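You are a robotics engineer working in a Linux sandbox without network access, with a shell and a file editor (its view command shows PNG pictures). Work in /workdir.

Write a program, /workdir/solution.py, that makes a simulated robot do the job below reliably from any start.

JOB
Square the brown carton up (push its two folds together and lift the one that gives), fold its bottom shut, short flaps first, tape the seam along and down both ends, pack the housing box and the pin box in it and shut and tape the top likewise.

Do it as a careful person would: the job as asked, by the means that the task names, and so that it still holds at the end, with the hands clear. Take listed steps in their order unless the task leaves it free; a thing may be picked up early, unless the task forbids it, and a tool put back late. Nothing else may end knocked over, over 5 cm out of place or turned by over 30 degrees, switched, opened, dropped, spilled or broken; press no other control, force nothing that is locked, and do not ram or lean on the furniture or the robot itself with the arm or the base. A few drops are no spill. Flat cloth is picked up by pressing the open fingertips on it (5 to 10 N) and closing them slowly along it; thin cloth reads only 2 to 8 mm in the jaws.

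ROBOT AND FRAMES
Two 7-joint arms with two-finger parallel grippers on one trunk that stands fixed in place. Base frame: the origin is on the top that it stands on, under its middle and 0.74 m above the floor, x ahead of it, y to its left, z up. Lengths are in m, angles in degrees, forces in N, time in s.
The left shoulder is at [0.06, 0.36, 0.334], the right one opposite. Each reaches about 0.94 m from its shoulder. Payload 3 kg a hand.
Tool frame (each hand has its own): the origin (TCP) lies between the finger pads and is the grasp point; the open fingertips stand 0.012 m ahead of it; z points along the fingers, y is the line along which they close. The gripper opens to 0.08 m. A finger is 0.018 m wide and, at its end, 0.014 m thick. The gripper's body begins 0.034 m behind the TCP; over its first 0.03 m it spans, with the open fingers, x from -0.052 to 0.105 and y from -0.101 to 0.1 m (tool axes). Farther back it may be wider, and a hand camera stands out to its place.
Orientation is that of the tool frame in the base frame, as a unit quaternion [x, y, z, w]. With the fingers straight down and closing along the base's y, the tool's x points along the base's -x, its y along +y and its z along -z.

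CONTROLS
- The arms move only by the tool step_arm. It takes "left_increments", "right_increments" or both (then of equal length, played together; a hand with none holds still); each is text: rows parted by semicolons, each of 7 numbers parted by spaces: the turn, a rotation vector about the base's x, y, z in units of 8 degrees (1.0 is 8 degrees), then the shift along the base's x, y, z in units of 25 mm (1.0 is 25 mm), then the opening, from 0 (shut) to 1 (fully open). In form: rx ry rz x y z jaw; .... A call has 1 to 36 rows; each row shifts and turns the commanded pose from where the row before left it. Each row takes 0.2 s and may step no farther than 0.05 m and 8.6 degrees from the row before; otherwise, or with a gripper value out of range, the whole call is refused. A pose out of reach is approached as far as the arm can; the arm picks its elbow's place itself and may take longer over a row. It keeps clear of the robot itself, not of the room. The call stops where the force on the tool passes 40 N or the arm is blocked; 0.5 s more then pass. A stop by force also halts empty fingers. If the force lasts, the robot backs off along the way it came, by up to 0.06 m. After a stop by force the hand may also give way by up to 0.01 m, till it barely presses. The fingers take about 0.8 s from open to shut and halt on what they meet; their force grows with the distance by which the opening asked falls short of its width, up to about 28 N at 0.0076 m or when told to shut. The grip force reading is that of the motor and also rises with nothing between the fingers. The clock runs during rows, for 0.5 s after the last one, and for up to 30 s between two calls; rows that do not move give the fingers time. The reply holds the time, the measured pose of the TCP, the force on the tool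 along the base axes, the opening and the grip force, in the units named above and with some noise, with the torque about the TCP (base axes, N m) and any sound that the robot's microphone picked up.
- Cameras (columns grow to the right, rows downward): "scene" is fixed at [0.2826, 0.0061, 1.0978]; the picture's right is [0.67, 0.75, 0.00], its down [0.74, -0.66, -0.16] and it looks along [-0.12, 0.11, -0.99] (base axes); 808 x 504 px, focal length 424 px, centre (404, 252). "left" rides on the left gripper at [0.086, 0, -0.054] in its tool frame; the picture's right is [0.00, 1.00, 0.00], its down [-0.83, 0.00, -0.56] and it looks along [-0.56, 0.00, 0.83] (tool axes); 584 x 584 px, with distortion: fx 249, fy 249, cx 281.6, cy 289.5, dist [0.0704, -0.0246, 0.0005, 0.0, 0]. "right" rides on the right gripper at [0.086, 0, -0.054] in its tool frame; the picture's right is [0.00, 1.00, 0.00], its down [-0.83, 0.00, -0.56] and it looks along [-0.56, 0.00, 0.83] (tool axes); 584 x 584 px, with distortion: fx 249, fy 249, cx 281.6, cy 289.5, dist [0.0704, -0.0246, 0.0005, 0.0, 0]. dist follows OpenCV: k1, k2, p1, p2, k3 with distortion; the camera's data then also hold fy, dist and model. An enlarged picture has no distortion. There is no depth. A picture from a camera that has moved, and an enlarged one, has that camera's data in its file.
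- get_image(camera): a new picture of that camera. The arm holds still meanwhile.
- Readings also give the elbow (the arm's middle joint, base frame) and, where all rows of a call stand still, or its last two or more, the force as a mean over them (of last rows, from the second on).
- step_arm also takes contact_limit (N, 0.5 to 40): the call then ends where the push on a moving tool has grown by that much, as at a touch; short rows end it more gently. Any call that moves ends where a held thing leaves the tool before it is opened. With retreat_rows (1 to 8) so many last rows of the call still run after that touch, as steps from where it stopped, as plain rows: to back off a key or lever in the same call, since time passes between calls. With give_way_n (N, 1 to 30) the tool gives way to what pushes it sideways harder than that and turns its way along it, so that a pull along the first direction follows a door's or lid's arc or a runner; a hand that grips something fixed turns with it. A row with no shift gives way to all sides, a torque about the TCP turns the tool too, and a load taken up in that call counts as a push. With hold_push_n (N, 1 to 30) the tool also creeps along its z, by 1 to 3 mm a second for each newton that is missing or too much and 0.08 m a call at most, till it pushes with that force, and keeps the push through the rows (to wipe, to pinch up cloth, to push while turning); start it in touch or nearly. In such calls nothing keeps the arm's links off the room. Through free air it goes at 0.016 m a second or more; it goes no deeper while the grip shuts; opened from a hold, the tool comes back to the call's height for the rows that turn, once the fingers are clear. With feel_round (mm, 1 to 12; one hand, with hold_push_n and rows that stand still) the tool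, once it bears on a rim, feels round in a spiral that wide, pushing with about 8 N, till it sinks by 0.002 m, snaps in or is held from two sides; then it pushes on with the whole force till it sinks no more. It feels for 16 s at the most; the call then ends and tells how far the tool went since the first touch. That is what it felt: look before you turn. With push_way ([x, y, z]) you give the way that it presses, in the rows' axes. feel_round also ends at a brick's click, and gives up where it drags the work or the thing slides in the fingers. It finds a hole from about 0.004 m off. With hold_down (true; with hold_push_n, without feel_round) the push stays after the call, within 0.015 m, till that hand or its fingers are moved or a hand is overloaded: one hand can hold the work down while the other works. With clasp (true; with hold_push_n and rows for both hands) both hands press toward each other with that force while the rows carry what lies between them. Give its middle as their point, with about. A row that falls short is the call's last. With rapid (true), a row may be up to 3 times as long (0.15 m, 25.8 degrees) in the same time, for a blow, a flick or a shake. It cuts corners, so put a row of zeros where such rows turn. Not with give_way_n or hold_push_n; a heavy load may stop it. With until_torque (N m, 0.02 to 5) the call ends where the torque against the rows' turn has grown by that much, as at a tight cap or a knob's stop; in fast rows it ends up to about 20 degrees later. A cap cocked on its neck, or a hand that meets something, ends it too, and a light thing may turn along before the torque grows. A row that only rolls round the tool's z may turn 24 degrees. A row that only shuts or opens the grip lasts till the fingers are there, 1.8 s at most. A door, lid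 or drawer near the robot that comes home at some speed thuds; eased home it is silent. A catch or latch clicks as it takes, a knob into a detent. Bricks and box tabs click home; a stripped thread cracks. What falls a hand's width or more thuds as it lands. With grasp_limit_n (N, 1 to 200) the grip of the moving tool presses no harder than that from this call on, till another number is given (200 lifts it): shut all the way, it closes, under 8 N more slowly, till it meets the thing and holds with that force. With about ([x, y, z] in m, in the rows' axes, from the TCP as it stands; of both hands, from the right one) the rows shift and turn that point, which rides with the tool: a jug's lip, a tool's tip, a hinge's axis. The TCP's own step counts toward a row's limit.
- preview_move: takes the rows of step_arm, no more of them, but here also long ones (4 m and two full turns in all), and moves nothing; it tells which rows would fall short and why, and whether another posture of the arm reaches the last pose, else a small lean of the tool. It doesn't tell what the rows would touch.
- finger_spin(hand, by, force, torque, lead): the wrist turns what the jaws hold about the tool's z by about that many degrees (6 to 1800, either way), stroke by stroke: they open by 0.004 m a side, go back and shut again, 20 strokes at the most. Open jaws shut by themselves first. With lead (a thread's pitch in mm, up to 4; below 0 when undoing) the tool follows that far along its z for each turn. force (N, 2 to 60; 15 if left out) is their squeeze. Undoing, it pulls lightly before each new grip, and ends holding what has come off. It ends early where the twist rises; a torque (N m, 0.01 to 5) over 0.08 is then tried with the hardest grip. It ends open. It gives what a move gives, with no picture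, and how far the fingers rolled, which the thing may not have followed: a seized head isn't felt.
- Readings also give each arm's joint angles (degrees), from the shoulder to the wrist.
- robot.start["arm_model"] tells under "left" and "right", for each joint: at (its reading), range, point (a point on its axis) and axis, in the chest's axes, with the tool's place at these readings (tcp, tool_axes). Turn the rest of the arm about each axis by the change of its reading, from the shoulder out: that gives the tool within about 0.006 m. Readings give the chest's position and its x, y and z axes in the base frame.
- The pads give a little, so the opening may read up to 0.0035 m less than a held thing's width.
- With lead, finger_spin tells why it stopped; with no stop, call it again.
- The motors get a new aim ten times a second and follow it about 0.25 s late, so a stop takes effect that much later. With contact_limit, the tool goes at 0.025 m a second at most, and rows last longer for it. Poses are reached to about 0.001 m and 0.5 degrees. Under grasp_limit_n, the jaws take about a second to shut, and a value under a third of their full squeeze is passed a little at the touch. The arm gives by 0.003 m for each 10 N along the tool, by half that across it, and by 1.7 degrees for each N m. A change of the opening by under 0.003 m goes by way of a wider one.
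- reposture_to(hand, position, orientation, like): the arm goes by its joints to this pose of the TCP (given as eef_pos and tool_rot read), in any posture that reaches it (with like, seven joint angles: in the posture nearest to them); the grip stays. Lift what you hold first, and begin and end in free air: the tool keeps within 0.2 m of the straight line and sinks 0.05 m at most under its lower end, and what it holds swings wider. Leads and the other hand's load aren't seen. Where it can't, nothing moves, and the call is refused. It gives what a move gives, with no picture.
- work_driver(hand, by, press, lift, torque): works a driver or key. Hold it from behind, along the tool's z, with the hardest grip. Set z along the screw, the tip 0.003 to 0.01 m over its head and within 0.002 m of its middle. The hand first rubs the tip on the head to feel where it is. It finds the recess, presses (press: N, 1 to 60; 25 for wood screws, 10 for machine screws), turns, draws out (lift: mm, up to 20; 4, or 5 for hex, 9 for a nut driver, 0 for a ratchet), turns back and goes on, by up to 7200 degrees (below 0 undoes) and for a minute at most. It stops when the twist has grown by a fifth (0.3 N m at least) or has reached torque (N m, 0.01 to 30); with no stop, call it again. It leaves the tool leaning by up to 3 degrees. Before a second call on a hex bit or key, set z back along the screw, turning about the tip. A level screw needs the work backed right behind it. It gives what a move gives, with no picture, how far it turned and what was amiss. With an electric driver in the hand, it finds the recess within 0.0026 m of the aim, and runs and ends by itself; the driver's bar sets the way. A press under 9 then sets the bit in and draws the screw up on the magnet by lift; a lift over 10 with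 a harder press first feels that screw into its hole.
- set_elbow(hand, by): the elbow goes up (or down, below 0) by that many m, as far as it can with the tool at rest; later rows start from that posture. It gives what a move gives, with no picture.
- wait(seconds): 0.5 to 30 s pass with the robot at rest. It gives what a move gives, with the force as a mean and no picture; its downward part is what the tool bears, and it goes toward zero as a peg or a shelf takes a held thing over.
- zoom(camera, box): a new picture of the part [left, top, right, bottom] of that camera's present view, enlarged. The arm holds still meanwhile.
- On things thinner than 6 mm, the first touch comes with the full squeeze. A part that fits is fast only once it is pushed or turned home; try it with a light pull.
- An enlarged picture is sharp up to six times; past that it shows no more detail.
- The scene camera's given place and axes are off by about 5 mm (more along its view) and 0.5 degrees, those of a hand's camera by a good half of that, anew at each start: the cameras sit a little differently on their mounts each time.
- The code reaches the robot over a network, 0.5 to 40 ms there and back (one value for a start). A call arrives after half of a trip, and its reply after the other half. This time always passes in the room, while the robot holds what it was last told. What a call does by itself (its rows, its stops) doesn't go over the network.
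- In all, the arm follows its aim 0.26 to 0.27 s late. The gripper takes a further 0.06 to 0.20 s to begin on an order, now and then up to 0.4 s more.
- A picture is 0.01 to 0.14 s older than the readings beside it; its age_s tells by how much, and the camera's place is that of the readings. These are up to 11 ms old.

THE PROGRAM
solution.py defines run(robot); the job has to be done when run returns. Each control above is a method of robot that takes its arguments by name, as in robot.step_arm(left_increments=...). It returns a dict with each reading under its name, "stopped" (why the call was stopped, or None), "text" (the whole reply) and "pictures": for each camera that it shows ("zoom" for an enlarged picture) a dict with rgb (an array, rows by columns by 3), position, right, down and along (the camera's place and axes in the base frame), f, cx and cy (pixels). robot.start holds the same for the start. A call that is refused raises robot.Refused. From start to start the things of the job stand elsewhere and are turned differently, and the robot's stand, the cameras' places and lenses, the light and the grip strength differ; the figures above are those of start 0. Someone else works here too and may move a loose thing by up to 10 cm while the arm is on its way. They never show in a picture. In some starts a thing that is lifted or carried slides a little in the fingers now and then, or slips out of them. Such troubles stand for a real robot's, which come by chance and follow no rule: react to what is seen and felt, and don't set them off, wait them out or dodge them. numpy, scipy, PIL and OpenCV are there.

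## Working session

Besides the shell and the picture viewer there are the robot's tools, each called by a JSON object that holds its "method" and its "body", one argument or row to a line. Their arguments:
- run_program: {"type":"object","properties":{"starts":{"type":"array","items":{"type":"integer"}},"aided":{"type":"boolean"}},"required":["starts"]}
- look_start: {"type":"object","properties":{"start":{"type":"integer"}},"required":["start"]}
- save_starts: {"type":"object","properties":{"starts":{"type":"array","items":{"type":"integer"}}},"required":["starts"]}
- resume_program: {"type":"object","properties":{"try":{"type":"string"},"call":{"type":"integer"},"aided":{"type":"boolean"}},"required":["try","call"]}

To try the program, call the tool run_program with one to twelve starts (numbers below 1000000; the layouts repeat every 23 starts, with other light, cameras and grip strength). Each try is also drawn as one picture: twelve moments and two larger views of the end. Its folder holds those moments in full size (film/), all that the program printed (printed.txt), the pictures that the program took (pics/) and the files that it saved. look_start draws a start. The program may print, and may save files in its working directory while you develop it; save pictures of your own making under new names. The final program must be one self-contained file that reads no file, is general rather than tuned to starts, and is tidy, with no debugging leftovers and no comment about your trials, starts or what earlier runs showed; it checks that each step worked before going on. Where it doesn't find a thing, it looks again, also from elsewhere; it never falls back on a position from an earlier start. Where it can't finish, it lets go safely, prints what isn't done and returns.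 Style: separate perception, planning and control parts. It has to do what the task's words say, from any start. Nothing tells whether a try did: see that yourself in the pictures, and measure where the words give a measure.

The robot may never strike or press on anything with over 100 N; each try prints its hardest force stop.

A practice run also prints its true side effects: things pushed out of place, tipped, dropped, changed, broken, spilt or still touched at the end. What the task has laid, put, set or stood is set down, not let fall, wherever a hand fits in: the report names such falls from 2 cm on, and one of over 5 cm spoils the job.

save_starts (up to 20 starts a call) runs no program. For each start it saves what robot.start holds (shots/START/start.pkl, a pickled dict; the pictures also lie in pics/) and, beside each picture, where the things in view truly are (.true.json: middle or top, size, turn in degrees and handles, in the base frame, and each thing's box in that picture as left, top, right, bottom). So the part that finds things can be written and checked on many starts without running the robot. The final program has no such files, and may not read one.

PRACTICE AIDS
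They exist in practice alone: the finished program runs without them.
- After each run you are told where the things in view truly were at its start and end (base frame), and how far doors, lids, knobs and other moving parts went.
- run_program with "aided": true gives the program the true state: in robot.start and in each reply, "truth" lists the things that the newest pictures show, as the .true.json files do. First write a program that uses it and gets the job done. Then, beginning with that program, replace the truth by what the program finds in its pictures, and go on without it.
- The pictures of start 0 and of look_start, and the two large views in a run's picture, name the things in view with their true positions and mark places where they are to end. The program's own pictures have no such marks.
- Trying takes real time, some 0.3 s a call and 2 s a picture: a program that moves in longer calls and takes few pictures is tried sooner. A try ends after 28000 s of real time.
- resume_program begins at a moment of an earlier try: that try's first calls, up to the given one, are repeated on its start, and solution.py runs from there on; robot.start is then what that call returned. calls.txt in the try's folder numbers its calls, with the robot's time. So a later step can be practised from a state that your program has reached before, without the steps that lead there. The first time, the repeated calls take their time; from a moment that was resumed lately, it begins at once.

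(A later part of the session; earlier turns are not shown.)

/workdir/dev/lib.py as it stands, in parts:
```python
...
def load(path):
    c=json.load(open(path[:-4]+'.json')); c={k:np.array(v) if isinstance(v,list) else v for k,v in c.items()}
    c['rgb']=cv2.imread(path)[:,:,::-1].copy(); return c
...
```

```bash
cd /workdir; cat dev/lib.py; cat dev/sq.py dev/cl.py
```

```text
import numpy as np, cv2, json, pickle
from scipy.spatial.transform import Rotation as Rot
np.set_printoptions(precision=4, suppress=True, linewidth=160)
A = lambda *v: np.array(v, float)
def unit(v): v=np.asarray(v,float); return v/np.linalg.norm(v)
def rot(axis, deg): return Rot.from_rotvec(unit(axis)*np.radians(deg)).as_matrix()
X,Y,Z=np.eye(3)
DOWN=np.diag([-1.,1,-1])
def down(yaw): return rot(Z,yaw)@DOWN
def frame(z, x):
    z=unit(z); x=np.asarray(x,float); x=unit(x-z*(x@z)); return np.column_stack([x,np.cross(z,x),z])
def rv(R): return Rot.from_matrix(R).as_rotvec()
def skew(a): return np.array([[0,-a[2],a[1]],[a[2],0,-a[0]],[-a[1],a[0],0]])
class Kin:
    def __init__(s, m, chest=(0,0,0.334)):
        s.at=np.array(m['at']); s.rng=np.array(m['range']); s.p=np.array(m['point'])+chest
        s.a=np.array([unit(a) for a in m['axis']]); s.tcp=np.array(m['tcp'])+chest
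        s.R=Rot.from_matrix(np.array(m['tool_axes']).T).as_matrix()
        s.K=[skew(a) for a in s.a]; s.K2=[k@k for k in s.K]
    def fk(s,q,full=False):
        R=np.eye(3); t=np.zeros(3); P=np.empty((7,3)); Ax=np.empty((7,3)); d=np.radians(np.asarray(q)-s.at)
        for i in range(7):
            P[i]=R@s.p[i]+t; Ax[i]=R@s.a[i]
            Ri=np.eye(3)+np.sin(d[i])*s.K[i]+(1-np.cos(d[i]))*s.K2[i]
            R=R@Ri; t=P[i]-R@s.p[i]
        p=R@s.tcp+t
        return (p,R@s.R,P,Ax) if full else (p,R@s.R)
    def ik(s,p,R,q0,margin=3,it=60,centre=0.0):
        q=np.array(q0,float); lo,hi=s.rng[:,0]+margin,s.rng[:,1]-margin
        for k in range(it):
            pc,Rc,P,Ax=s.fk(q,True)
            e=np.r_[p-pc,0.3*rv(R@Rc.T)]
            n=np.linalg.norm(e)
            if n<2e-4 and (centre==0 or k>it//2): return q
            if n>0.1: e*=0.1/n
            J=np.vstack([np.cross(Ax,pc-P).T,0.3*Ax.T])
            free=np.ones(7)
            for _ in range(2):
                Jf=J*free
                Ji=Jf.T@np.linalg.inv(Jf@Jf.T+1e-4*np.eye(6))
                dq=Ji@e
                if centre and k<=it//2:
                    u=(q-(lo+hi)/2)/((hi-lo)/2)
                    dq+=(np.eye(7)-Ji@Jf)@(-centre*u**5*free)
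                bad=((q<=lo)&(dq<0))|((q>=hi)&(dq>0))
                if not bad.any(): break
                free[bad]=0
            q=np.clip(q+np.degrees(dq),lo,hi)
        return None
    def margin(s,q): return np.min(np.minimum(q-s.rng[:,0],s.rng[:,1]-q))
    def solve(s,p,R,q0=None,n=12,seed=0):
        rg=np.random.default_rng(seed); out=[]
        for k in range(n):
            q=q0 if (k==0 and q0 is not None) else np.r_[rg.uniform(-150,150),rg.uniform(-60,60),rg.uniform(-60,60),rg.uniform(80,160),rg.uniform(-90,90),rg.uniform(10,120),rg.uniform(-180,100)]
            q=s.ik(p,R,q,centre=0.3)
            if q is not None: out.append(q)
        return out
def model():
    d=pickle.load(open('/workdir/shots/0/start.pkl','rb'))
    return {h:Kin(d['arm_model'][h]) for h in ('left','right')}
class Bot:
    def __init__(s,robot):
        s.r=robot; s.s=dict(robot.start); s.k=model(); s.n=0
        s.jaw={h:min(1,s.s[h+'_opening']/0.08) if s.s[h+'_grasp_force']<3 else 0 for h in ('left','right')}
    def up(s,r):
        s.s.update(r); s.n+=1; return r
    def p(s,h): return np.array(s.s[h+'_eef_pos'])
    def R(s,h): return Rot.from_quat(s.s[h+'_tool_rot']).as_matrix()
    def q(s,h): return np.array(s.s[h+'_joint angles'])
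    def F(s,h): return np.array(s.s[h+'_contact_force'])
    def show(s,h,tag=''):
        print(f"[{s.n}] {tag} {h[0]} p",s.p(h),'F',s.F(h),'T',s.s[h+'_wrist_torque'],'o',s.s[h+'_opening'],s.s[h+'_grasp_force'],'q',np.round(s.q(h)).astype(int).tolist(),(s.s.get('stopped') or '')[:70], [l for l in s.s['text'].split('\n') if not any(l.startswith(k) for k in ('time_s','left','right','chest','stop'))] or '')
    def truth(s,*keys):
        for t in s.s.get('truth',[]):
            if not keys or any(k in t['name'] for k in keys):
                print('   ',t['name'].replace('brown carton','C'),{k:v for k,v in t.items() if k in('centre','top','yaw','tilt','now')})
    def rows(s,h,poses,v=0.03,w=7.):
        """poses: list of (p,R,jaw); returns list per segment of row counts and a sampler"""
    def go(s,left=None,right=None,v=0.03,w=6.,settle=1,**kw):
        """left/right: list of waypoints (p,R[,jaw]) ; played together"""
        W={h:x for h,x in (('left',left),('right',right)) if x is not None}
        for h in W:
            if isinstance(W[h],tuple): W[h]=[W[h]]
        cur={h:(s.p(h),s.R(h),s.jaw[h]) for h in W}; rows={h:[] for h in W}
        for i in range(max(len(x) for x in W.values())):
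            nx={}
            for h in W:
                t=W[h][i] if i<len(W[h]) else cur[h]
                nx[h]=(cur[h][0] if t[0] is None else np.asarray(t[0],float),cur[h][1] if t[1] is None else t[1],t[2] if len(t)>2 and t[2] is not None else cur[h][2])
            n=max(1,*[int(np.ceil(max(np.linalg.norm(nx[h][0]-cur[h][0])/v,np.degrees(np.linalg.norm(rv(nx[h][1]@cur[h][1].T)))/w)-1e-6)) for h in W])
            for h in W:
                r=np.r_[np.degrees(rv(nx[h][1]@cur[h][1].T))/8/n,(nx[h][0]-cur[h][0])/0.025/n,nx[h][2]]
                rows[h]+=[r]*n
            cur=nx
        for h in W:
            rows[h]+=[np.r_[np.zeros(6),cur[h][2]]]*settle; s.jaw[h]=cur[h][2]
        N=len(next(iter(rows.values())))
        for a in range(0,N,36):
            r=s.up(s.r.step_arm(**{h+'_increments':'; '.join(' '.join(f'{x:.5f}' for x in row) for row in rows[h][a:a+36]) for h in W},**kw))
            if r['stopped']: break
        return r
    def mv(s,h,p=None,R=None,jaw=None,**kw): return s.go(**{h:[(p,R,jaw)]},**kw)
    def rel(s,h,d,jaw=None,**kw): return s.mv(h,s.p(h)+d,None,jaw,**kw)
    def post(s,h,p,R,like=None):
        kw={} if like is None else dict(like=[float(x) for x in like])
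        return s.up(s.r.reposture_to(hand=h,position=[float(x) for x in p],orientation=Rot.from_matrix(R).as_quat().tolist(),**kw))
    def img(s,c):
        r=s.r.get_image(camera=c); s.n+=1
        if 'truth' in r: s.s['truth']=r['truth']
        return r['pictures'][c]
    def zoom(s,c,box):
        r=s.r.zoom(camera=c,box=[int(x) for x in box]); s.n+=1
        if 'truth' in r: s.s['truth']=r['truth']
        return r['pictures']['zoom']
    def wait(s,t): return s.up(s.r.wait(seconds=t))
CAM=A(0.086,0,-0.054); CAMZ=unit([-0.56,0,0.83])
def look_pose(eye,target,xdir):
    """tool pose whose camera sits at eye and looks at target, with tool x roughly along xdir"""
    Rc=frame(np.asarray(target)-eye,xdir); R=Rc@frame(CAMZ,X).T
    return np.asarray(eye)-R@CAM,R
def project(c,P):
    P=np.atleast_2d(P)-np.asarray(c['position']); z=P@c['along']; x=P@c['right']/z; y=P@c['down']/z
    if 'dist' in c:
        k1,k2,p1,p2,k3=c['dist']; r2=x*x+y*y; g=1+k1*r2+k2*r2**2+k3*r2**3
        x,y=x*g+2*p1*x*y+p2*(r2+2*x*x),y*g+p1*(r2+2*y*y)+2*p2*x*y
    return np.c_[c['cx']+c['f']*x,c['cy']+c.get('fy',c['f'])*y]
def rays(c,uv):
    uv=np.atleast_2d(np.asarray(uv,float)); K=np.array([[c['f'],0,c['cx']],[0,c.get('fy',c['f']),c['cy']],[0,0,1]])
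    n=cv2.undistortPoints(uv[:,None],K,np.asarray(c.get('dist',np.zeros(5)),float))[:,0]
    return n[:,:1]*np.asarray(c['right'])+n[:,1:]*np.asarray(c['down'])+np.asarray(c['along'])
def on_z(c,uv,z):
    d=rays(c,uv); o=np.asarray(c['position']); return o+d*((z-o[2])/d[:,2])[:,None]
def load(path):
    c=json.load(open(path[:-4]+'.json')); c={k:np.array(v) if isinstance(v,list) else v for k,v in c.items()}
    c['rgb']=cv2.imread(path)[:,:,::-1].copy(); return c
def ortho(c,x0,x1,y0,y1,z,res=0.001):
    """top view: up=+x, left=+y"""
    xs=np.arange(x1,x0,-res); ys=np.arange(y1,y0,-res); Xg,Yg=np.meshgrid(xs,ys,indexing='ij')
    uv=project(c,np.c_[Xg.ravel(),Yg.ravel(),np.full(Xg.size,z)]).reshape(*Xg.shape,2).astype(np.float32)
    return cv2.remap(c['rgb'],uv[...,0],uv[...,1],cv2.INTER_LINEAR)
def zoom_at(b,cam,c,P,size):
    uv=project(c,P)[0]; h=c['f']*size/2/((np.asarray(P)-c['position'])@c['along'])
    H,W=c['rgb'].shape[:2]; h=max(h,30)
    return b.zoom(cam,[max(0,uv[0]-h),max(0,uv[1]-h),min(W,uv[0]+h),min(H,uv[1]+h)])
def best_q(b,h,p,R):
    k=b.k[h]; q0=b.q(h); qs=k.solve(p,R,q0)
    if not qs: return None
    return min(qs,key=lambda q:np.abs(q-q0).max()+0.2*np.abs(q-q0).sum()-3*min(k.margin(q),20))
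def jump(b,h,p,R):
    q=best_q(b,h,p,R); print('like',None if q is None else q.round())
    try: b.post(h,p,R,q); b.show(h)
    except b.r.Refused as e: print('refused',e)
import kin
OTHER={'left':'right','right':'left'}
def begin(b,h,way,boxes=(),verbose=True):
    """reposture to way[0] in the posture best for the way"""
    q,r,path=kin.best_start(h,way,near=b.q(h),other=b.q(OTHER[h]),boxes=boxes)
    if verbose: print('begin',h,None if q is None else q.round(),round(r,2),None if q is None else path[-1].round())
    joint_move(b,h,q,boxes); return path
HELD={'left':None,'right':None}
GUN_HELD=A([0.08,0,0,0.022],[0.04,0,0,0.022],[-0.082,0.026,0,0.06],[-0.14,-0.015,0,0.03],[-0.1865,-0.034,0,0.03])
def joint_move(b,h,q,boxes=()):
  for seed in range(5):
    way=kin.plan(h,b.q(h),q,other=b.q(OTHER[h]),boxes=boxes,held=HELD[h],other_held=HELD[OTHER[h]],seed=seed,want=0.03+0.005*seed)
    if way is None: print('  no plan'); continue
    if len(way)>1: print('  via',len(way)-1)
    try:
      for w in way:
        q0=b.q(h); n=int(np.ceil(np.abs(w-q0).max()/(60 if seed==0 else 30)))
        for i in range(1,n+1):
            qi=q0+(w-q0)*i/n; b.post(h,*kin.fk(h,qi),like=qi)
            if b.s['stopped'] or np.abs(b.q(h)-qi).max()>12: print('  joint_move off',qi.round()); b.show(h)
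      return
    except b.r.Refused as e:
        P=b.q(h)+(qi-b.q(h))*np.linspace(0,1,12)[:,None]; p=kin.fk(h,P)[0]
        print('  refused',h,b.q(h).round(),qi.round(),{k:round(float(v.min()),3) for k,v in kin.clearance(h,P,other=b.q(OTHER[h]),parts=True).items()},'z',p[:,2].round(2),p[-1])
  raise RuntimeError('joint_move failed')
PARK=A(-20,-25,0,125,0,70,-20)
def park(b,h): joint_move(b,h,PARK)
def ang(b,cam='scene',pos=False):
    b.img(cam); o=[]
    for t in b.s['truth']:
        if 'carton' in t['name'] and 'inside' not in t['name']:
            n=''.join(w[0] if w not in('bottom','back') else {'bottom':'B','back':'k'}[w] for w in t['name'].split()[2:]) or 'C'
            o.append(f"{n}:{t['now']}"+(str(t['centre']) if pos else '') if 'now' in t else f"{n}:{t['centre']},{t['yaw']},{t['tilt']}")
    print('    ',' '.join(sorted(o)))
def gun_axes(t,n,th):
    c,s=np.cos(np.radians(th)),np.sin(np.radians(th)); x=-t*c-n*s; y=-t*s+n*c
    return np.column_stack([x,y,np.cross(x,y)])
T_GUN=np.diag([-1.,1,-1]); ROLLER_T=A(-0.1865,-0.034,0)
def gun_tool(c,t,n,th):
    R=gun_axes(t,n,th)@T_GUN; return c-R@ROLLER_T,R
def aim(b,h,target,eyes,boxes=(),others=None):
    cand=[]; others=[b.q(OTHER[h])] if others is None else others
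    for eye in np.atleast_2d(eyes):
      for a in range(0,360,30):
        d=unit(np.asarray(target)-eye); x0=unit(np.cross(d,Z if abs(d[2])<0.95 else X)); p,R=look_pose(eye,target,rot(d,a)@x0)
        qs=kin.ik(h,p,R,kin.Q7[::3],6)
        if len(qs):
            g=np.min([kin.free_gap(h,qs,other=o,boxes=boxes,other_held=HELD[OTHER[h]]) for o in others],axis=0)
            sc=np.minimum(g,0.04)/0.04-0.002*np.abs(qs-b.q(h)).sum(1)
            if g[sc.argmax()]>0.005: cand.append((sc.max(),qs[sc.argmax()],eye,g[sc.argmax()]))
    for c in sorted(cand,key=lambda c:-c[0])[:6]:
        if kin.plan(h,b.q(h),c[1],other=b.q(OTHER[h]),boxes=boxes,held=HELD[h],other_held=HELD[OTHER[h]]) is not None:
            print('aim',c[2],round(c[3],3),c[1].round()); joint_move(b,h,c[1],boxes); return
    print('aim failed')
def snap(b,h,P,size):
    if 'cam'+h not in b.s or np.abs(b.s['cam'+h][0]-b.q(h)).max()>0.5: b.s['cam'+h]=(b.q(h),b.img(h))
    return zoom_at(b,h,b.s['cam'+h][1],P,size)
class Duo:
    """tracks the commanded poses"""
    def __init__(s,b): s.b=b; s.sync()
    def sync(s,hs=('left','right')):
        if not hasattr(s,'c'): s.c={}
        for h in hs: s.c[h]=(s.b.p(h),s.b.R(h))
    def go(s,left=None,right=None,v=0.02,w=5.,settle=1,**kw):
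        b=s.b; W={h:([x] if isinstance(x,tuple) else x) for h,x in (('left',left),('right',right)) if x is not None}
        cur={h:(*s.c[h],b.jaw[h]) for h in W}; rows={h:[] for h in W}
        for i in range(max(len(x) for x in W.values())):
            nx={}
            for h in W:
                t=W[h][i] if i<len(W[h]) else cur[h]
                nx[h]=(cur[h][0] if t[0] is None else np.asarray(t[0],float),cur[h][1] if t[1] is None else t[1],t[2] if len(t)>2 and t[2] is not None else cur[h][2])
            n=max(1,*[int(np.ceil(max(np.linalg.norm(nx[h][0]-cur[h][0])/v,np.degrees(np.linalg.norm(rv(nx[h][1]@cur[h][1].T)))/w)-1e-6)) for h in W])
            for h in W: rows[h]+=[np.r_[np.degrees(rv(nx[h][1]@cur[h][1].T))/8/n,(nx[h][0]-cur[h][0])/0.025/n,nx[h][2]]]*n
            cur=nx
        for h in W: rows[h]+=[np.r_[np.zeros(6),cur[h][2]]]*settle; b.jaw[h]=cur[h][2]; s.c[h]=cur[h][:2]
        for a in range(0,len(rows[h]),36):
            r=b.up(b.r.step_arm(**{h+'_increments':'; '.join(' '.join(f'{x:.5f}' for x in row) for row in rows[h][a:a+36]) for h in W},**kw))
            if r['stopped']: s.sync(W); break
        return r
    def mv(s,h,p=None,R=None,jaw=None,**kw): return s.go(**{h:(p,R,jaw)},**kw)
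    def rel(s,h,d,jaw=None,**kw): return s.mv(h,s.c[h][0]+d,None,jaw,**kw)
    def begin(s,h,way,boxes=()):
        o=kin.judge(h,way,other=s.b.q(OTHER[h]),boxes=boxes); q0=s.b.q(h)
        o=sorted(o,key=lambda t:-min(t[0],0.6)+0.0003*np.abs(t[1][0]-q0).sum())
        print('begin',h,[(round(float(r),2),p[0].round().astype(int).tolist()) for r,p,_ in o[:1]])
        joint_move(s.b,h,o[0][1][0],boxes); s.sync([h]); return o[0][1]
    def brief(s,tag=''):
        b=s.b; print(f'[{b.n}]',tag,*[f"{h[0]} F{b.F(h).round(1)} e{((b.p(h)-s.c[h][0])*1000).round(0)} q{b.q(h).round().astype(int).tolist()}" for h in ('left','right')],(b.s.get('stopped') or '')[:60])
def up(w,d): return (w[0]+Z*d,)+tuple(w[1:])
from lib import *
def sq_pose(B,u,phi,psi,tA,tC,sq=0.0):
    """B: hinge on table (3-vector). returns (pA,RA),(pC,RC)"""
    c=lambda a:np.cos(np.radians(a)); s=lambda a:np.sin(np.radians(a))
    out=0.004+0.004*s(phi)
    Ac=B+0.24*(-u*c(psi)+Z*s(psi))+Z*0.006; Cc=B+0.17*(u*c(phi-psi)+Z*s(phi-psi))+Z*0.006
    d=unit(Cc-Ac); Ac=Ac-d*(out-sq); Cc=Cc+d*(out-sq)
    RA=frame(-Z*c(tA)+u*s(tA),-u); RC=frame(-Z*c(tC)-u*s(tC),u)
    return (Ac+RA@A(0.009,0,-0.004),RA),(Cc+RC@A(0.009,0,-0.004),RC)
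def sched(phi):
    e=max(0,phi-36); psi=0.7*e; return psi,0.3*e,max(0,psi-36)
co=lambda a:np.cos(np.radians(a)); si=lambda a:np.sin(np.radians(a))
def handC(Ah,u,f,sq,tx=25,to=12,o=0.08,dz=0):
    """outer pad against fold C. Ah: hinge A on the table"""
    v=np.cross(u,Z); v=v if v[0]>0 else -v
    Rb=frame(-Z,-v); R=rot(np.cross(Z,u),to)@rot(np.cross(Z,v),tx)@Rb
    sg=np.sign(R[:,1]@u)
    C=Ah+u*(0.24+0.17*co(f)+0.004*si(f)-sq)+Z*(0.004+0.17*si(f)+dz)
    return C-R@A(0,sg*o/2,0.0095),R
def inner_tip(p,R,u,o=0.08): return p+R@A(0,-np.sign(R[:,1]@u)*(o/2+0.004),0.012)
def handA(Ah,u,f,sq):
    z=0.014+0.03*np.clip((f-55)/30,0,1); back=max(0.009,0.052+0.004/si(f)-(z+0.034-0.004)*co(f)/si(f)) if f>30 else 0.009
    return Ah-u*(back-sq)+Z*z,frame(-Z,-u)
def walls(Ah,u,f):
    v=np.cross(u,Z); d=u*co(f)+Z*si(f); Rd=np.column_stack([d,v,np.cross(d,v)]); Ru=np.column_stack([u,v,np.cross(u,v)])
    return [(Ah+d*0.085,Rd,A(0.085,0.135,0.004)),(Ah+d*0.17+u*0.12+Z*0.004,Ru,A(0.12,0.135,0.004))]
def handC(Ah,u,f,sq,tx=30,to=0,dv=-0.02,dz=0):
    """back of the shut fingers against fold C"""
    v=np.cross(u,Z); v=v if v[0]>0 else -v
    R=rot(np.cross(Z,u),to)@rot(np.cross(Z,v),tx)@frame(-Z,-v); sg=np.sign(R[:,1]@u)
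    C=Ah+v*dv+u*(0.24+0.17*co(f)+0.004*si(f)-sq)+Z*(0.006+0.17*si(f)+dz)
    return C-R@A(0,-sg*0.012,0.006),R
def handA(Ah,u,f,sq,tx=0,dv=0):
    v=np.cross(u,Z); v=v if v[0]>0 else -v
    z=0.014+0.012*si(tx)+0.03*np.clip((f-55)/30,0,1); back=max(0.009,0.052+0.004/si(f)-(z+0.034-0.004)*co(f)/si(f)) if f>30 else 0.009
    return Ah-u*(back-sq)+Z*z+v*dv,rot(np.cross(Z,v),tx)@frame(-Z,-u)
def handC(Ah,u,f,sq,tx=33,dv=0.01,dz=0,yw=80):
    """shut fingers against fold C, swinging round as it rises"""
    v=np.cross(u,Z); v=v if v[0]>0 else -v
    a=yw*np.clip((f-15)/65,0,1); w=v*co(a)-u*si(a)     # towards the wrist
    R=frame(-w*si(tx)-Z*co(tx),-w)
    C=Ah+v*dv+u*(0.24+0.17*co(f)+0.004*si(f)-sq)+Z*(0.006+0.17*si(f)+dz)
    tip=C-R@A(0,0,0.004)
    side=0.012*co(a)+0.009/co(tx)*si(a)
    return tip+u*side,R
from sq import *
LEAF=(A(0.345+0.07+0.02,0,0.132-0.01),rot(Y,28),A(0.022,0.6,0.15))
def clasp(P,w,t):
    """right hand. w: angle in xz (0=+x, 90=up) of the tool's -x; t>0 leans the wrist that way, t<0 towards the camera"""
    d=A(co(w),0,si(w)); R=frame(Y*co(t)-d*si(t),-d)
    return P-R@A(-0.009*np.clip(t/8,-1,1),0,0.012),R
def mir(w): return kin.mirror('left',w[0],w[1])+tuple(w[2:])
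def turn_way(c0,c1,psi,w0,ts,off,mid,n=8,half=0.124):
    """carton centre c0->c1 via mid, turning psi (+x -> +z positive). returns right-hand way and carton poses"""
    way=[];car=[]
    keys=[(c0,0,ts[0])]+[(mid[0]+(mid[1]-mid[0])*s,psi*s,ts[1]+(ts[2]-ts[1])*s) for s in np.linspace(0,1,n+1)]+[(c1,psi,ts[3])]
    for c,a,t in keys:
        Rc=rot(-Y,a); way.append(clasp(c+Rc@off-Y*half,w0+a,t)); car.append((c,Rc))
    return way,car
def score(way,car,hs,boxes,qs=None,step=4):
    poses=kin.interp(way,0.008,2.5); cp=kin.interp(car,1,1000)
    idx=[0]
    cs=[car[0]]
    for (a,b),(ca,cb) in zip(zip(way,way[1:]),zip(car,car[1:])):
        n=len(kin.interp([a,b],0.008,2.5))-1; r=rv(cb[1]@ca[1].T)
        cs+=[(ca[0]+(cb[0]-ca[0])*s,Rot.from_rotvec(r*s).as_matrix()@ca[1]) for s in np.arange(1,n+1)/n]
    cs=cs[::2]; Cc=np.array([c[0] for c in cs]); Rc=np.array([c[1] for c in cs])
    def extra(S):
        C,r=kin.spheres('right',S); d=np.abs(np.einsum('nmki,mij->nmkj',C[:,:,:18]-Cc[None,:,None],Rc))-hs
        g=(np.linalg.norm(np.maximum(d,0),axis=-1)+np.minimum(d.max(-1),0)-r[:18]).min((1,2))/0.02
        hand=(C[:,:,18:,2]-r[18:]).min((1,2))/0.015
        return np.c_[g,hand]
    return kin.judge('right',way,step=step,qs=qs,extra=extra,boxes=boxes)
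def search(f,x0,sig,lo,hi,it=300,seed=0,secs=100):
    import time; t0=time.time(); rg=np.random.default_rng(seed); x=np.array(x0,float); s=f(x)
    for i in range(it):
        y=np.clip(x+np.array(sig)*rg.normal(size=len(x))*(rg.uniform(size=len(x))<0.4)*rg.choice([0.3,1]),lo,hi); t=f(y)
        if t>=s: x,s=y,t
        if time.time()-t0>secs: break
    return x,s,i
def pivot(P,w,t,roll):
    """right hand, shut; the corner nearest to the wall (normal +y into the carton) sits at P"""
    d=A(co(w),0,si(w)); R=frame(Y*co(t)-d*si(t),-d)@rot(Z,roll); n=R.T@Y
    return P-R@A(0.009*np.clip(n[0]*20,-1,1),0.014*np.clip(n[1]*20,-1,1),0.012),R
BODY=np.array([[x,y,z] for x in(-.03,.03) for y in (-.1,.1) for z in (-.036,)]+[[-0.052,y,-0.04] for y in(-.02,.02)]+[[0.105,y,-0.036] for y in (-.02,.02)])
def tool_at(P,rho,k,t,o=0.0):
    """right hand, tool -x towards rho, wrist leaning t towards rho+90k; P = middle of the fingertips' face when untilted"""
    d=A(co(rho),0,si(rho)); R0=frame(Y,-d); e=A(co(rho+90*k),0,si(rho+90*k)); T=rot(np.cross(Y,-e),t) if t else np.eye(3)
    edge=P+e*(0.009 if k%2==0 else 0.014+o/2)
    return edge+T@(P-Y*0.012-edge),T@R0
def turn2(c0,c1,psi,rho,k0,t0,k1,t1,off,v0,air,v1,o=0.0,half=0.124):
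    keys=[(c0,0,k0,t0),(c0+Z*0.02,0,k0,t0),(v0[:3],0,k0,t0*v0[3]),(air,0,k0,0)]+[(air,psi*s,0,0) for s in (0.25,0.5,0.75,1)]+[(v1[:3],psi,k1,t1*v1[3]),(c1+Z*0.02,psi,k1,t1),(c1,psi,k1,t1)]
    way=[];car=[]
    for c,a,k,t in keys:
        Rc=rot(-Y,a); way.append(tool_at(c+Rc@off-Y*half,rho+a,k,t,o)); car.append((c,Rc))
    return way,car
def carton_gap(car,hs,boxes):
    g=9
    for (c0,R0),(c1,R1) in zip(car[1:-1],car[2:-1]):
        for s in (0,.33,.66,1):
            R=Rot.from_rotvec(rv(R1@R0.T)*s).as_matrix()@R0; box=(c0+(c1-c0)*s,R,hs)
            g=min(g,kin.box_gap(kin.POST[:,:3],kin.POST[:,3]-0.01,box).min())
            V=box[0]+(np.array([[a,0,b] for a in(-1,0,1) for b in(-1,0,1)])*hs)@R.T
            g=min(g,V[:,2].min())
            for b in boxes: g=min(g,kin.box_gap(V,0,b).min()+0.01)
    return g
def tip_pose(h,c,yaw,roll,t=26,w=0,gap=0.0,half=0.124):
    """shut fingertips on a short wall; the tool's axis meets the wall opposite c. roll 0 = camera up, positive = +x goes up"""
    e=A(co(w),0,si(w)); R=rot(np.cross(Y,-e),t)@frame(Y,Z)@rot(-Z,roll); n=R.T@Y
    p=-Y*(half+gap)-R[:,2]*(0.012+(0.009*abs(n[0])+0.014*abs(n[1]))/n[2])
    p,R=kin.mirror(h,p,R); G=rot(Z,yaw); return c+G@p,G@R
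def txt(b): return [l for l in b.s['text'].split('\n') if not any(l.startswith(k) for k in ('time_s','left','right','chest'))]
def on_flap(Hh,u,a,r,R,press=0.0):
    dd=u*si(a)+Z*co(a); n=-u*co(a)+Z*si(a); m=R.T@n
    return Hh+dd*r+n*(0.004+0.009*abs(m[0])+0.014*abs(m[1])-press)-R[:,2]*0.012,R
def carton(b,cam='scene'):
    b.img(cam); T={t['name'].replace('brown carton','').strip():t for t in b.s['truth'] if 'carton' in t['name']}
    return T
def pick(d,h,ways,boxes=(),go=True,near=0.0003):
    b=d.b; res=[]
    for i,w in enumerate(ways):
        for s,p,parts in kin.judge(h,w,other=b.q(OTHER[h]),step=4)[:12]: res.append((min(s,0.7)-near*np.abs(p[0]-b.q(h)).sum(),s,i,p,parts))
    res.sort(key=lambda r:-r[0]); _,s,i,p,parts=res[0]
    print('pick',h,i,round(s,2),parts.round(1),p[0].round().astype(int).tolist(),p[-1].round().astype(int).tolist())
    if go: joint_move(b,h,p[0],boxes); d.sync([h])
    return i
def tt(b,h):
    T=carton(b,h); print('    ',' '.join(f"{k}:{t.get('now',t.get('yaw'))}{t.get('centre',t.get('top'))}" for k,t in sorted(T.items()) if 'top' not in k and 'back w' not in k and 'inside' not in k and 'right w' not in k).replace(' bottom flap','F').replace(' wall','W'))
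    return T
def crease_way(Hh,u,R,o=0.07,r=0.062,depth=0.036):
    """inner finger (along u) presses the flap down at radius r; returns TCP way"""
    W=[]
    for a in range(40,91,10):
        e=Hh+(u*si(a)+Z*co(a))*r+(-u*co(a)+Z*si(a))*0.004; W.append((e-u*(o/2+0.014)+Z*0.012,R))
    r-=0.014
    for a in np.linspace(90,90+np.degrees(np.arcsin(depth/r)),5)[1:]:
        e=Hh+(u*si(a)+Z*co(a))*r+(-u*co(a)+Z*si(a))*0.004; W.append((e-u*(o/2)+Z*0.012,R))
    return W
AWAY=A(-55,-15,0,110,0,80,-20)
def edge_fold(d,h,Hh,u,R,last=90,report=None):
    b=d.b; top=Hh+Z*(0.086+0.012)-u*0.004
    d.mv(h,top+Z*0.006,R); d.mv(h,top-Z*0.006,v=0.001,contact_limit=2); p0=b.p(h); print('touch',(p0-top).round(4)); p0=top+Z*(p0-top)[2]
    W=[(p0+u*(0.086*si(a)+0.004*(1-co(a)))+Z*(0.086*(co(a)-1)+0.004*si(a)-0.0008*min(1,a/5)),R) for a in range(0,last+1,5)]
    for i in (range(0,len(W),3) if report else [0]):
        d.go(**{h:W[i:i+3] if report else W},v=0.004,settle=3); print(min(last,5*i+10),b.F(h))
        if report: tt(b,h)
    return W
def edge_way(Hh,u,R,last=90):
    top=Hh+Z*(0.086+0.012)-u*0.004
    return [(top+Z*0.03,R)]+[(top+u*0.086*si(a)-Z*0.086*(1-co(a)),R) for a in range(0,last+1,15)]
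def held_extra(h,other=None):
    def f(S): return (kin.free_gap(h,S,held=GUN_HELD,other=other).min(1)/0.03)[:,None]
    return f
def raw(b,h,d,k=1,still=3,**kw):
    return b.up(b.r.step_arm(**{h+'_increments':'; '.join([f'0 0 0 {d[0]/.025:.5f} {d[1]/.025:.5f} {d[2]/.025:.5f} {b.jaw[h]}']*k+[f'0 0 0 0 0 0 {b.jaw[h]}']*still)},**kw))
def gp(e,t,s,z,psi):
    """roller centre s along t from the near top edge e, z above the top; handle elevation psi from -t"""
    return gun_tool(e+t*s+Z*z,t,Z,180-psi)
def heard(b): return [l for l in txt(b) if 'heard' in l or 'leant' in l or 'left the' in l]
def gs(b,h,e,t,tag=''):
    c=b.p(h)+b.R(h)@ROLLER_T-e; print(f'[{b.n}] {tag} s {c@t:.4f} z {c[2]:.4f} lat {c@np.cross(t,Z):.4f} Ft {b.F(h)@t:.1f} Fz {b.F(h)[2]+4:.1f} Fl {b.F(h)@np.cross(t,Z):.1f} o {b.s[h+"_opening"]}',[x[:90] for x in txt(b) if 'so far' not in x])
def fl(b,cam='scene'):
    T=carton(b,cam); print('     ',{k:t.get('now') for k,t in T.items() if 'bottom' in k or k=='left wall'},T.get('inside'))
    return T
def gpath(e,t,keys,ds=0.008,da=4):
    out=[]
    for a,b in zip(keys,keys[1:]):
        a,b=np.array(a,float),np.array(b,float); n=max(1,int(np.ceil(max(np.hypot(*(b-a)[:2])/ds,abs(b[2]-a[2])/da))))
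        out+=[gp(e,t,*(a+(b-a)*i/n)) for i in range(1,n+1)]
    return out
def gnow(b,h,e,t):
    c=b.p(h)+b.R(h)@ROLLER_T-e; x=b.R(h)[:,0]; return (c@t,c[2],np.degrees(np.arctan2(x[2],-x@t))%360)
```

```bash
cd /workdir; ls runs | tail -25; ls runs/026_start0; cat solution.py; head -c 2500 shots/0/*.true.json 2>/dev/null; ls shots/0 shots/0/pics
```

```text
020_start0
021_start0
022_start0
023_start0
024_start0
025_start0
026_start0
027_start0
028_start0
029_start0
030_start0
031_start0
032_start0
033_start0
034_start0
035_start0
036_start0
037_start0
038_start0
039_start0
040_start0
041_start0
042_start0
043_start0
044_start0
calls.txt
film
film.png
pics
printed.txt
solution.py
import sys; sys.path.insert(0,'/workdir/dev')
from cl import *
def run(robot):
    b=Bot(robot); d=Duo(b); b.jaw['left']=0; b.jaw['right']=1; HELD['left']=GUN_HELD
    h='left'; t=-Y; e=A(0.187,0.113,0.19); c=b.img('scene')
    def go(*keys,lat=0,**kw): d.sync([h]); d.go(left=gpath(e+X*lat,t,[gnow(b,h,e,t)]+list(keys),0.015,5),v=0.04,w=8,settle=2,**kw)
    def push(F,n,dv,tag):
        raw(b,h,Z*0,1,10,hold_push_n=F,push_way=list(n)); gs(b,h,e,t,tag)
        raw(b,h,dv/5,5,3,hold_push_n=F,push_way=list(n)); gs(b,h,e,t,'   rolled')
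    go((-0.04,-0.05,30),(-0.025,-0.05,82),(-0.014,-0.05,82)); push(5,t,Z*0.015,'wall th8')
    go((-0.02,-0.03,60),(-0.014,-0.025,60)); push(5,t,Z*0.015,'wall th30')
    go((-0.02,0.02,65),(0.005,0.02,65),(0.005,0.012,65)); push(5,-Z,t*0.035,'top')
    for psi in (50,44,38,32):
        go((0.04,0.013+0.028*max(0,si(41.4-psi)),psi)); gs(b,h,e,t,f'cut {psi}'); raw(b,h,Z*0,1,10,hold_push_n=4,push_way=[0,0,-1]); gs(b,h,e,t,'   pressed')
    go((0.04,0.06,32),(0.04,0.06,80)); gs(b,h,e,t,'lifted'); zoom_at(b,'scene',c,e+t*0.03,0.25)
    d.sync(['right']); d.rel('right',Z*0.05,v=0.005,settle=3)
    joint_move(b,'right',A(0,-40,0,100,0,80,-20),[(A(0.187,0,0.1),np.eye(3),A(0.1,0.13,0.1))])
    for s,psi,lat in ((0.08,90,0.024),(0.11,90,0.018),(0.14,90,0.012),(0.17,90,0.007),(0.21,142,0)):
        go((s,0.025,psi),(s,0.014,psi),lat=lat); push(5,-Z,t*0.012,f'psi{psi} lat{lat}'); raw(b,h,Z*0.005,2)
    d.sync(); d.rel(h,A(0.14,-0.05,0.1)); gs(b,h,e,t)
    zoom_at(b,'scene',c,e+t*0.12,0.35)
shots/0:
pics
start.pkl

shots/0/pics:
000_left.json
000_left.png
000_left.true.json
000_right.json
000_right.png
000_right.true.json
000_scene.json
000_scene.png
000_scene.true.json
```

```bash
cd /workdir; python3 - <<'E'
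import json,pickle
for t in json.load(open('shots/0/pics/000_scene.true.json')) if isinstance(json.load(open('shots/0/pics/000_scene.true.json')),list) else json.load(open('shots/0/pics/000_scene.true.json')).items(): print(t)
d=pickle.load(open('shots/0/start.pkl','rb')); print(d.keys()); print(d['text'] if 'text' in d else '')
print({k:(v if k!='rgb' else v.shape) for k,v in d['pictures']['left'].items()})
E
for r in 026 027 034 036; do echo ---- $r; cat runs/${r}_start0/solution.py; done
```

```text
('time_s', 0.0)
('things', [{'name': 'housing box', 'centre': [0.196, -0.172, 0.015], 'size': [0.125, 0.054, 0.03], 'yaw': -57.0, 'tilt': 0, 'foot_top_z': [0.0, 0.03], 'box': [314, 313, 350, 368]}, {'name': 'brown carton inside', 'top': [0.16, 0.165, 0.089], 'size': [0.228, 0.158], 'yaw': 90.0}, {'name': 'pin box', 'centre': [0.043, -0.122, 0.02], 'size': [0.085, 0.056, 0.04], 'yaw': -80.0, 'tilt': 0, 'foot_top_z': [0.0, 0.04], 'box': [288, 261, 329, 301]}, {'name': 'brown carton back bottom flap', 'centre': [0.209, 0.335, 0.012], 'handles': [[0.244, 0.374, 0.012]], 'moves': 'turns', 'axis': [0.0, 1.0, 0.0], 'pivot': [0.166, 0.335, 0.012], 'now': 0.0, 'shut_open': [90.0, 0.0], 'box': [439, 174, 526, 255]}])
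dict_keys(['stopped', 'text', 'time_s', 'left_eef_pos', 'left_tool_rot', 'left_contact_force', 'left_wrist_torque', 'left_opening', 'left_grasp_force', 'left_joint angles', 'left_elbow', 'right_eef_pos', 'right_tool_rot', 'right_contact_force', 'right_wrist_torque', 'right_opening', 'right_grasp_force', 'right_joint angles', 'right_elbow', 'chest position', 'chest axes', 'pictures', 'arm_model'])
time_s: 0.0
left_eef_pos: [0.4681, 0.473, 0.3409]
left_tool_rot: [0.0, 1.0, 0.0, 0.0]
left_contact_force: [0.2, -0.7, 0.0]
left_wrist_torque: [-0.01, -0.03, -0.01]
left_opening: 0.08
left_grasp_force: 0.0
left_joint angles: [-14.9, -21.9, -0.5, 140.3, -0.2, 61.6, -15.3]
left_elbow: [0.0215, 0.3474, 0.6559]
right_eef_pos: [0.547, -0.0174, 0.3337]
right_tool_rot: [0.0, 1.0, 0.0, 0.0]
right_contact_force: [0.1, 0.2, -0.3]
right_wrist_torque: [0.03, -0.03, 0.0]
right_opening: 0.0799
right_grasp_force: 0.0
right_joint angles: [30.4, 8.1, 5.0, 107.9, -0.8, 64.0, 35.7]
right_elbow: [0.1624, -0.2906, 0.6353]
chest position: [-0.0001, -0.0001, 0.334]
chest axes: [[1.0, 0.0, 0.0], [0.0, 1.0, 0.0], [0.0, 0.0, 1.0]]
{'position': array([0.383 , 0.4731, 0.3948]), 'right': array([ 2.e-04,  1.e+00, -4.e-04]), 'down': array([8.267e-01, 1.000e-04, 5.626e-01]), 'along': array([ 5.626e-01, -5.000e-04, -8.267e-01]), 'f': 249.0, 'cx': 281.6, 'cy': 289.5, 'fy': 249.0, 'dist': array([ 0.0704, -0.0246,  0.0005,  0.    ,  0.    ]), 'model': 'radial', 'age_s': 0.04, 'rgb': (584, 584, 3)}
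---- 026
import sys; sys.path.insert(0,'/workdir/dev')
from sq import *
def run(robot):
    b=Bot(robot); d=Duo(b); b.jaw['left']=0; b.jaw['right']=0.75
    u=A(co(87),si(87),0)
    b.wait(0.5); b.show('left')
    d.go(right=[(d.c['right'][0]-u*0.02,None),(d.c['right'][0]-u*0.02+X*0.2+Z*0.03,None)],v=0.01); d.brief('A away'); ang(b)
    p0=d.c['left'][0]; arc=lambda f:0.17*(u*co(f)+Z*si(f))
    for f in (95,105,115,125,130,120,110,100,95,90):
        d.mv('left',p0+arc(f)-arc(87),v=0.005,settle=3); print(f,b.F('left'),b.s['left_wrist_torque'])
        if f in(105,130,100,90): ang(b)
    d.rel('left',Z*0.04+u*0.02,v=0.005); ang(b); b.wait(10); ang(b); b.wait(30); ang(b)
---- 027
import sys; sys.path.insert(0,'/workdir/dev')
from cl import *
def run(robot):
    b=Bot(robot); d=Duo(b); b.jaw['left']=0; b.jaw['right']=0.75
    c0=A(0.242,-0.065,0.089); box=[(c0,rot(Z,-2),A(0.135,0.124,0.089))]
    d.rel('left',Z*0.05); d.brief(); print(txt(b))
    air=A(0.25,0,0.19); c1=A(0.2,0,0.135)
    def way(h):
        return [tip_pose(h,c0,-2,0,gap=0.025),tip_pose(h,c0,-2,0),tip_pose(h,c0+Z*0.03,-2,0)]+[tip_pose(h,air,0,r) for r in range(0,101,10)]+[tip_pose(h,c1+Z*0.02,0,100),tip_pose(h,c1,0,100)]
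    for h in ('right','left'):
        o=kin.judge(h,way(h)); print(kin.say(o)); joint_move(b,h,o[0][1][0],box); d.sync([h]); d.mv(h,jaw=0,settle=0); d.brief()
    W={h:way(h) for h in ('left','right')}
    d.go(**{h:tip_pose(h,c0,-2,0,gap=0.004) for h in W},v=0.005); d.brief('near'); ang(b)
    for h in W: d.c[h]=W[h][1]
    kw=dict(clasp=True,hold_push_n=10)
    d.go(**{h:W[h][1] for h in W},settle=8,**kw); d.brief('clasp'); print(txt(b)); print(b.p('left'),b.p('right')); ang(b)
    d.go(**{h:W[h][2:4] for h in W},v=0.01,**kw); d.brief('lift'); print(txt(b)); print(b.p('left'),b.p('right'),b.s['left_wrist_torque'],b.s['right_wrist_torque']); ang(b)
    for i in range(4,14,2):
        d.go(**{h:W[h][i:i+2] for h in W},v=0.01,**kw); d.brief('roll'); print(txt(b),b.s['left_wrist_torque'],b.s['right_wrist_torque']); ang(b)
    b.truth('carton')
---- 034
import sys; sys.path.insert(0,'/workdir/dev')
from cl import *
def run(robot):
    b=Bot(robot); d=Duo(b); b.jaw['left']=0.87; b.jaw['right']=0; HS=('left','right'); h='left'
    box=[(A(0.19,0.0,0.135),np.eye(3),A(0.1,0.135,0.135))]
    R=b.R(h); s=np.sign(R[0,0]); print(s,b.p(h))
    p=A(0.176-s*0.026,-0.046,0.183-0.02)
    d.mv(h,p+Z*0.04,R); d.mv(h,p,R,v=0.005); d.mv(h,jaw=0.016/0.08,settle=3); tt(b,h)
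    d.rel(h,A(0.02,-0.074,0.003),v=0.006); d.brief('dragged'); d.mv(h,jaw=0.07/0.08,settle=3)
    d.rel(h,Z*0.13,v=0.01); T=tt(b,h)
    joint_move(b,h,AWAY,box); d.sync()
    h='right'; G=rot(Z,T['']['yaw']-90); u=-G[:,1]
    Hh=np.array(T['left wall']['centre'])-u*0.242; Hh[2]=0.183; print('Hh',Hh)
    ways=[]
    for s in (1,-1):
        v=np.cross(u,Z); R=frame(-Z,s*v); W=crease_way(Hh-v*s*0.026,u,R); ways.append([up(W[0],0.06)]+W)
    w=ways[pick(d,h,ways,box)]
    d.mv(h,jaw=0.07/0.08,settle=2); d.go(**{h:w[1:]},v=0.005,settle=1); d.brief('135')
    d.mv(h,jaw=0.015/0.08,settle=3); b.show(h); tt(b,h)
    d.mv(h,jaw=0.07/0.08,settle=3)
    d.go(**{h:w[-2:5:-1]},v=0.005); d.rel(h,Z*0.12,jaw=0,v=0.01); T=tt(b,h)
    for name,sg in (('back',1),('front',-1)):
        t=T[name+' bottom flap']; u=rot(Z,T['']['yaw']-90)@X*sg; Hh=np.array(t['centre'])+u*0.002; Hh[2]=0.187
        ways=[edge_way(Hh,u,frame(-Z,s*np.cross(u,Z)),75) for s in (1,-1)]
        w=ways[pick(d,h,ways,box)]
        W=edge_fold(d,h,Hh,u,w[0][1],90,report=name=='back'); tt(b,h)
        d.go(**{h:W[-2:7:-1]},v=0.008); d.rel(h,Z*0.06); T=tt(b,h)
---- 036
import sys; sys.path.insert(0,'/workdir/dev')
from cl import *
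def run(robot):
    b=Bot(robot); d=Duo(b); b.jaw['left']=0; b.jaw['right']=0.5; HS=('left','right')
    h='right'; G=rot(Z,8)
    for i in range(1,5): d.rel(h,-G[:,0]*0.005,jaw=0.5+i*0.125,settle=2)
    b.show(h)
    for i in range(8):
        d.rel(h,-Z*0.0015,settle=3); b.show(h)
        if b.F(h)[2]>22: break
    T=tt(b,h); G=rot(Z,T['']['yaw']-90); C=np.array(T['']['centre'])-G[:,0]*0.088; C[2]=0.191
    h='left'; t=-G[:,1]; e=C-t*0.124
    d.go(left=gun_tool(e-t*0.022-Z*0.055,Z,-t,30),v=0.01,settle=3); b.show(h)
    d.rel(h,t*0.02,v=0.001,contact_limit=4); b.show(h); off=(b.p(h)-gun_tool(e-t*0.012-Z*0.055,Z,-t,30)[0])@t; print('off',off); e=e+t*off
    d.go(left=gun_tool(e-t*0.011-Z*0.055,Z,-t,30),settle=3); b.show(h)
    for z in (-0.045,-0.03,-0.015,0):
        d.go(left=gun_tool(e-t*0.011+Z*z,Z,-t,30),v=0.005,settle=3); b.show(h)
    c=b.img('scene'); zoom_at(b,'scene',c,e,0.25)
    for a in (30,60,90):
        d.go(left=gun_tool(e+0.011*(-t*co(a)+Z*si(a)),Z,-t,30-a/6),v=0.005,settle=3); b.show(h)
    for s in (0.01,0.03,0.06):
        d.go(left=gun_tool(e+0.011*Z+t*s,t,Z,105),v=0.005,settle=3); b.show(h); b.show('right')
    zoom_at(b,'scene',c,e,0.25); tt(b,'right')
```

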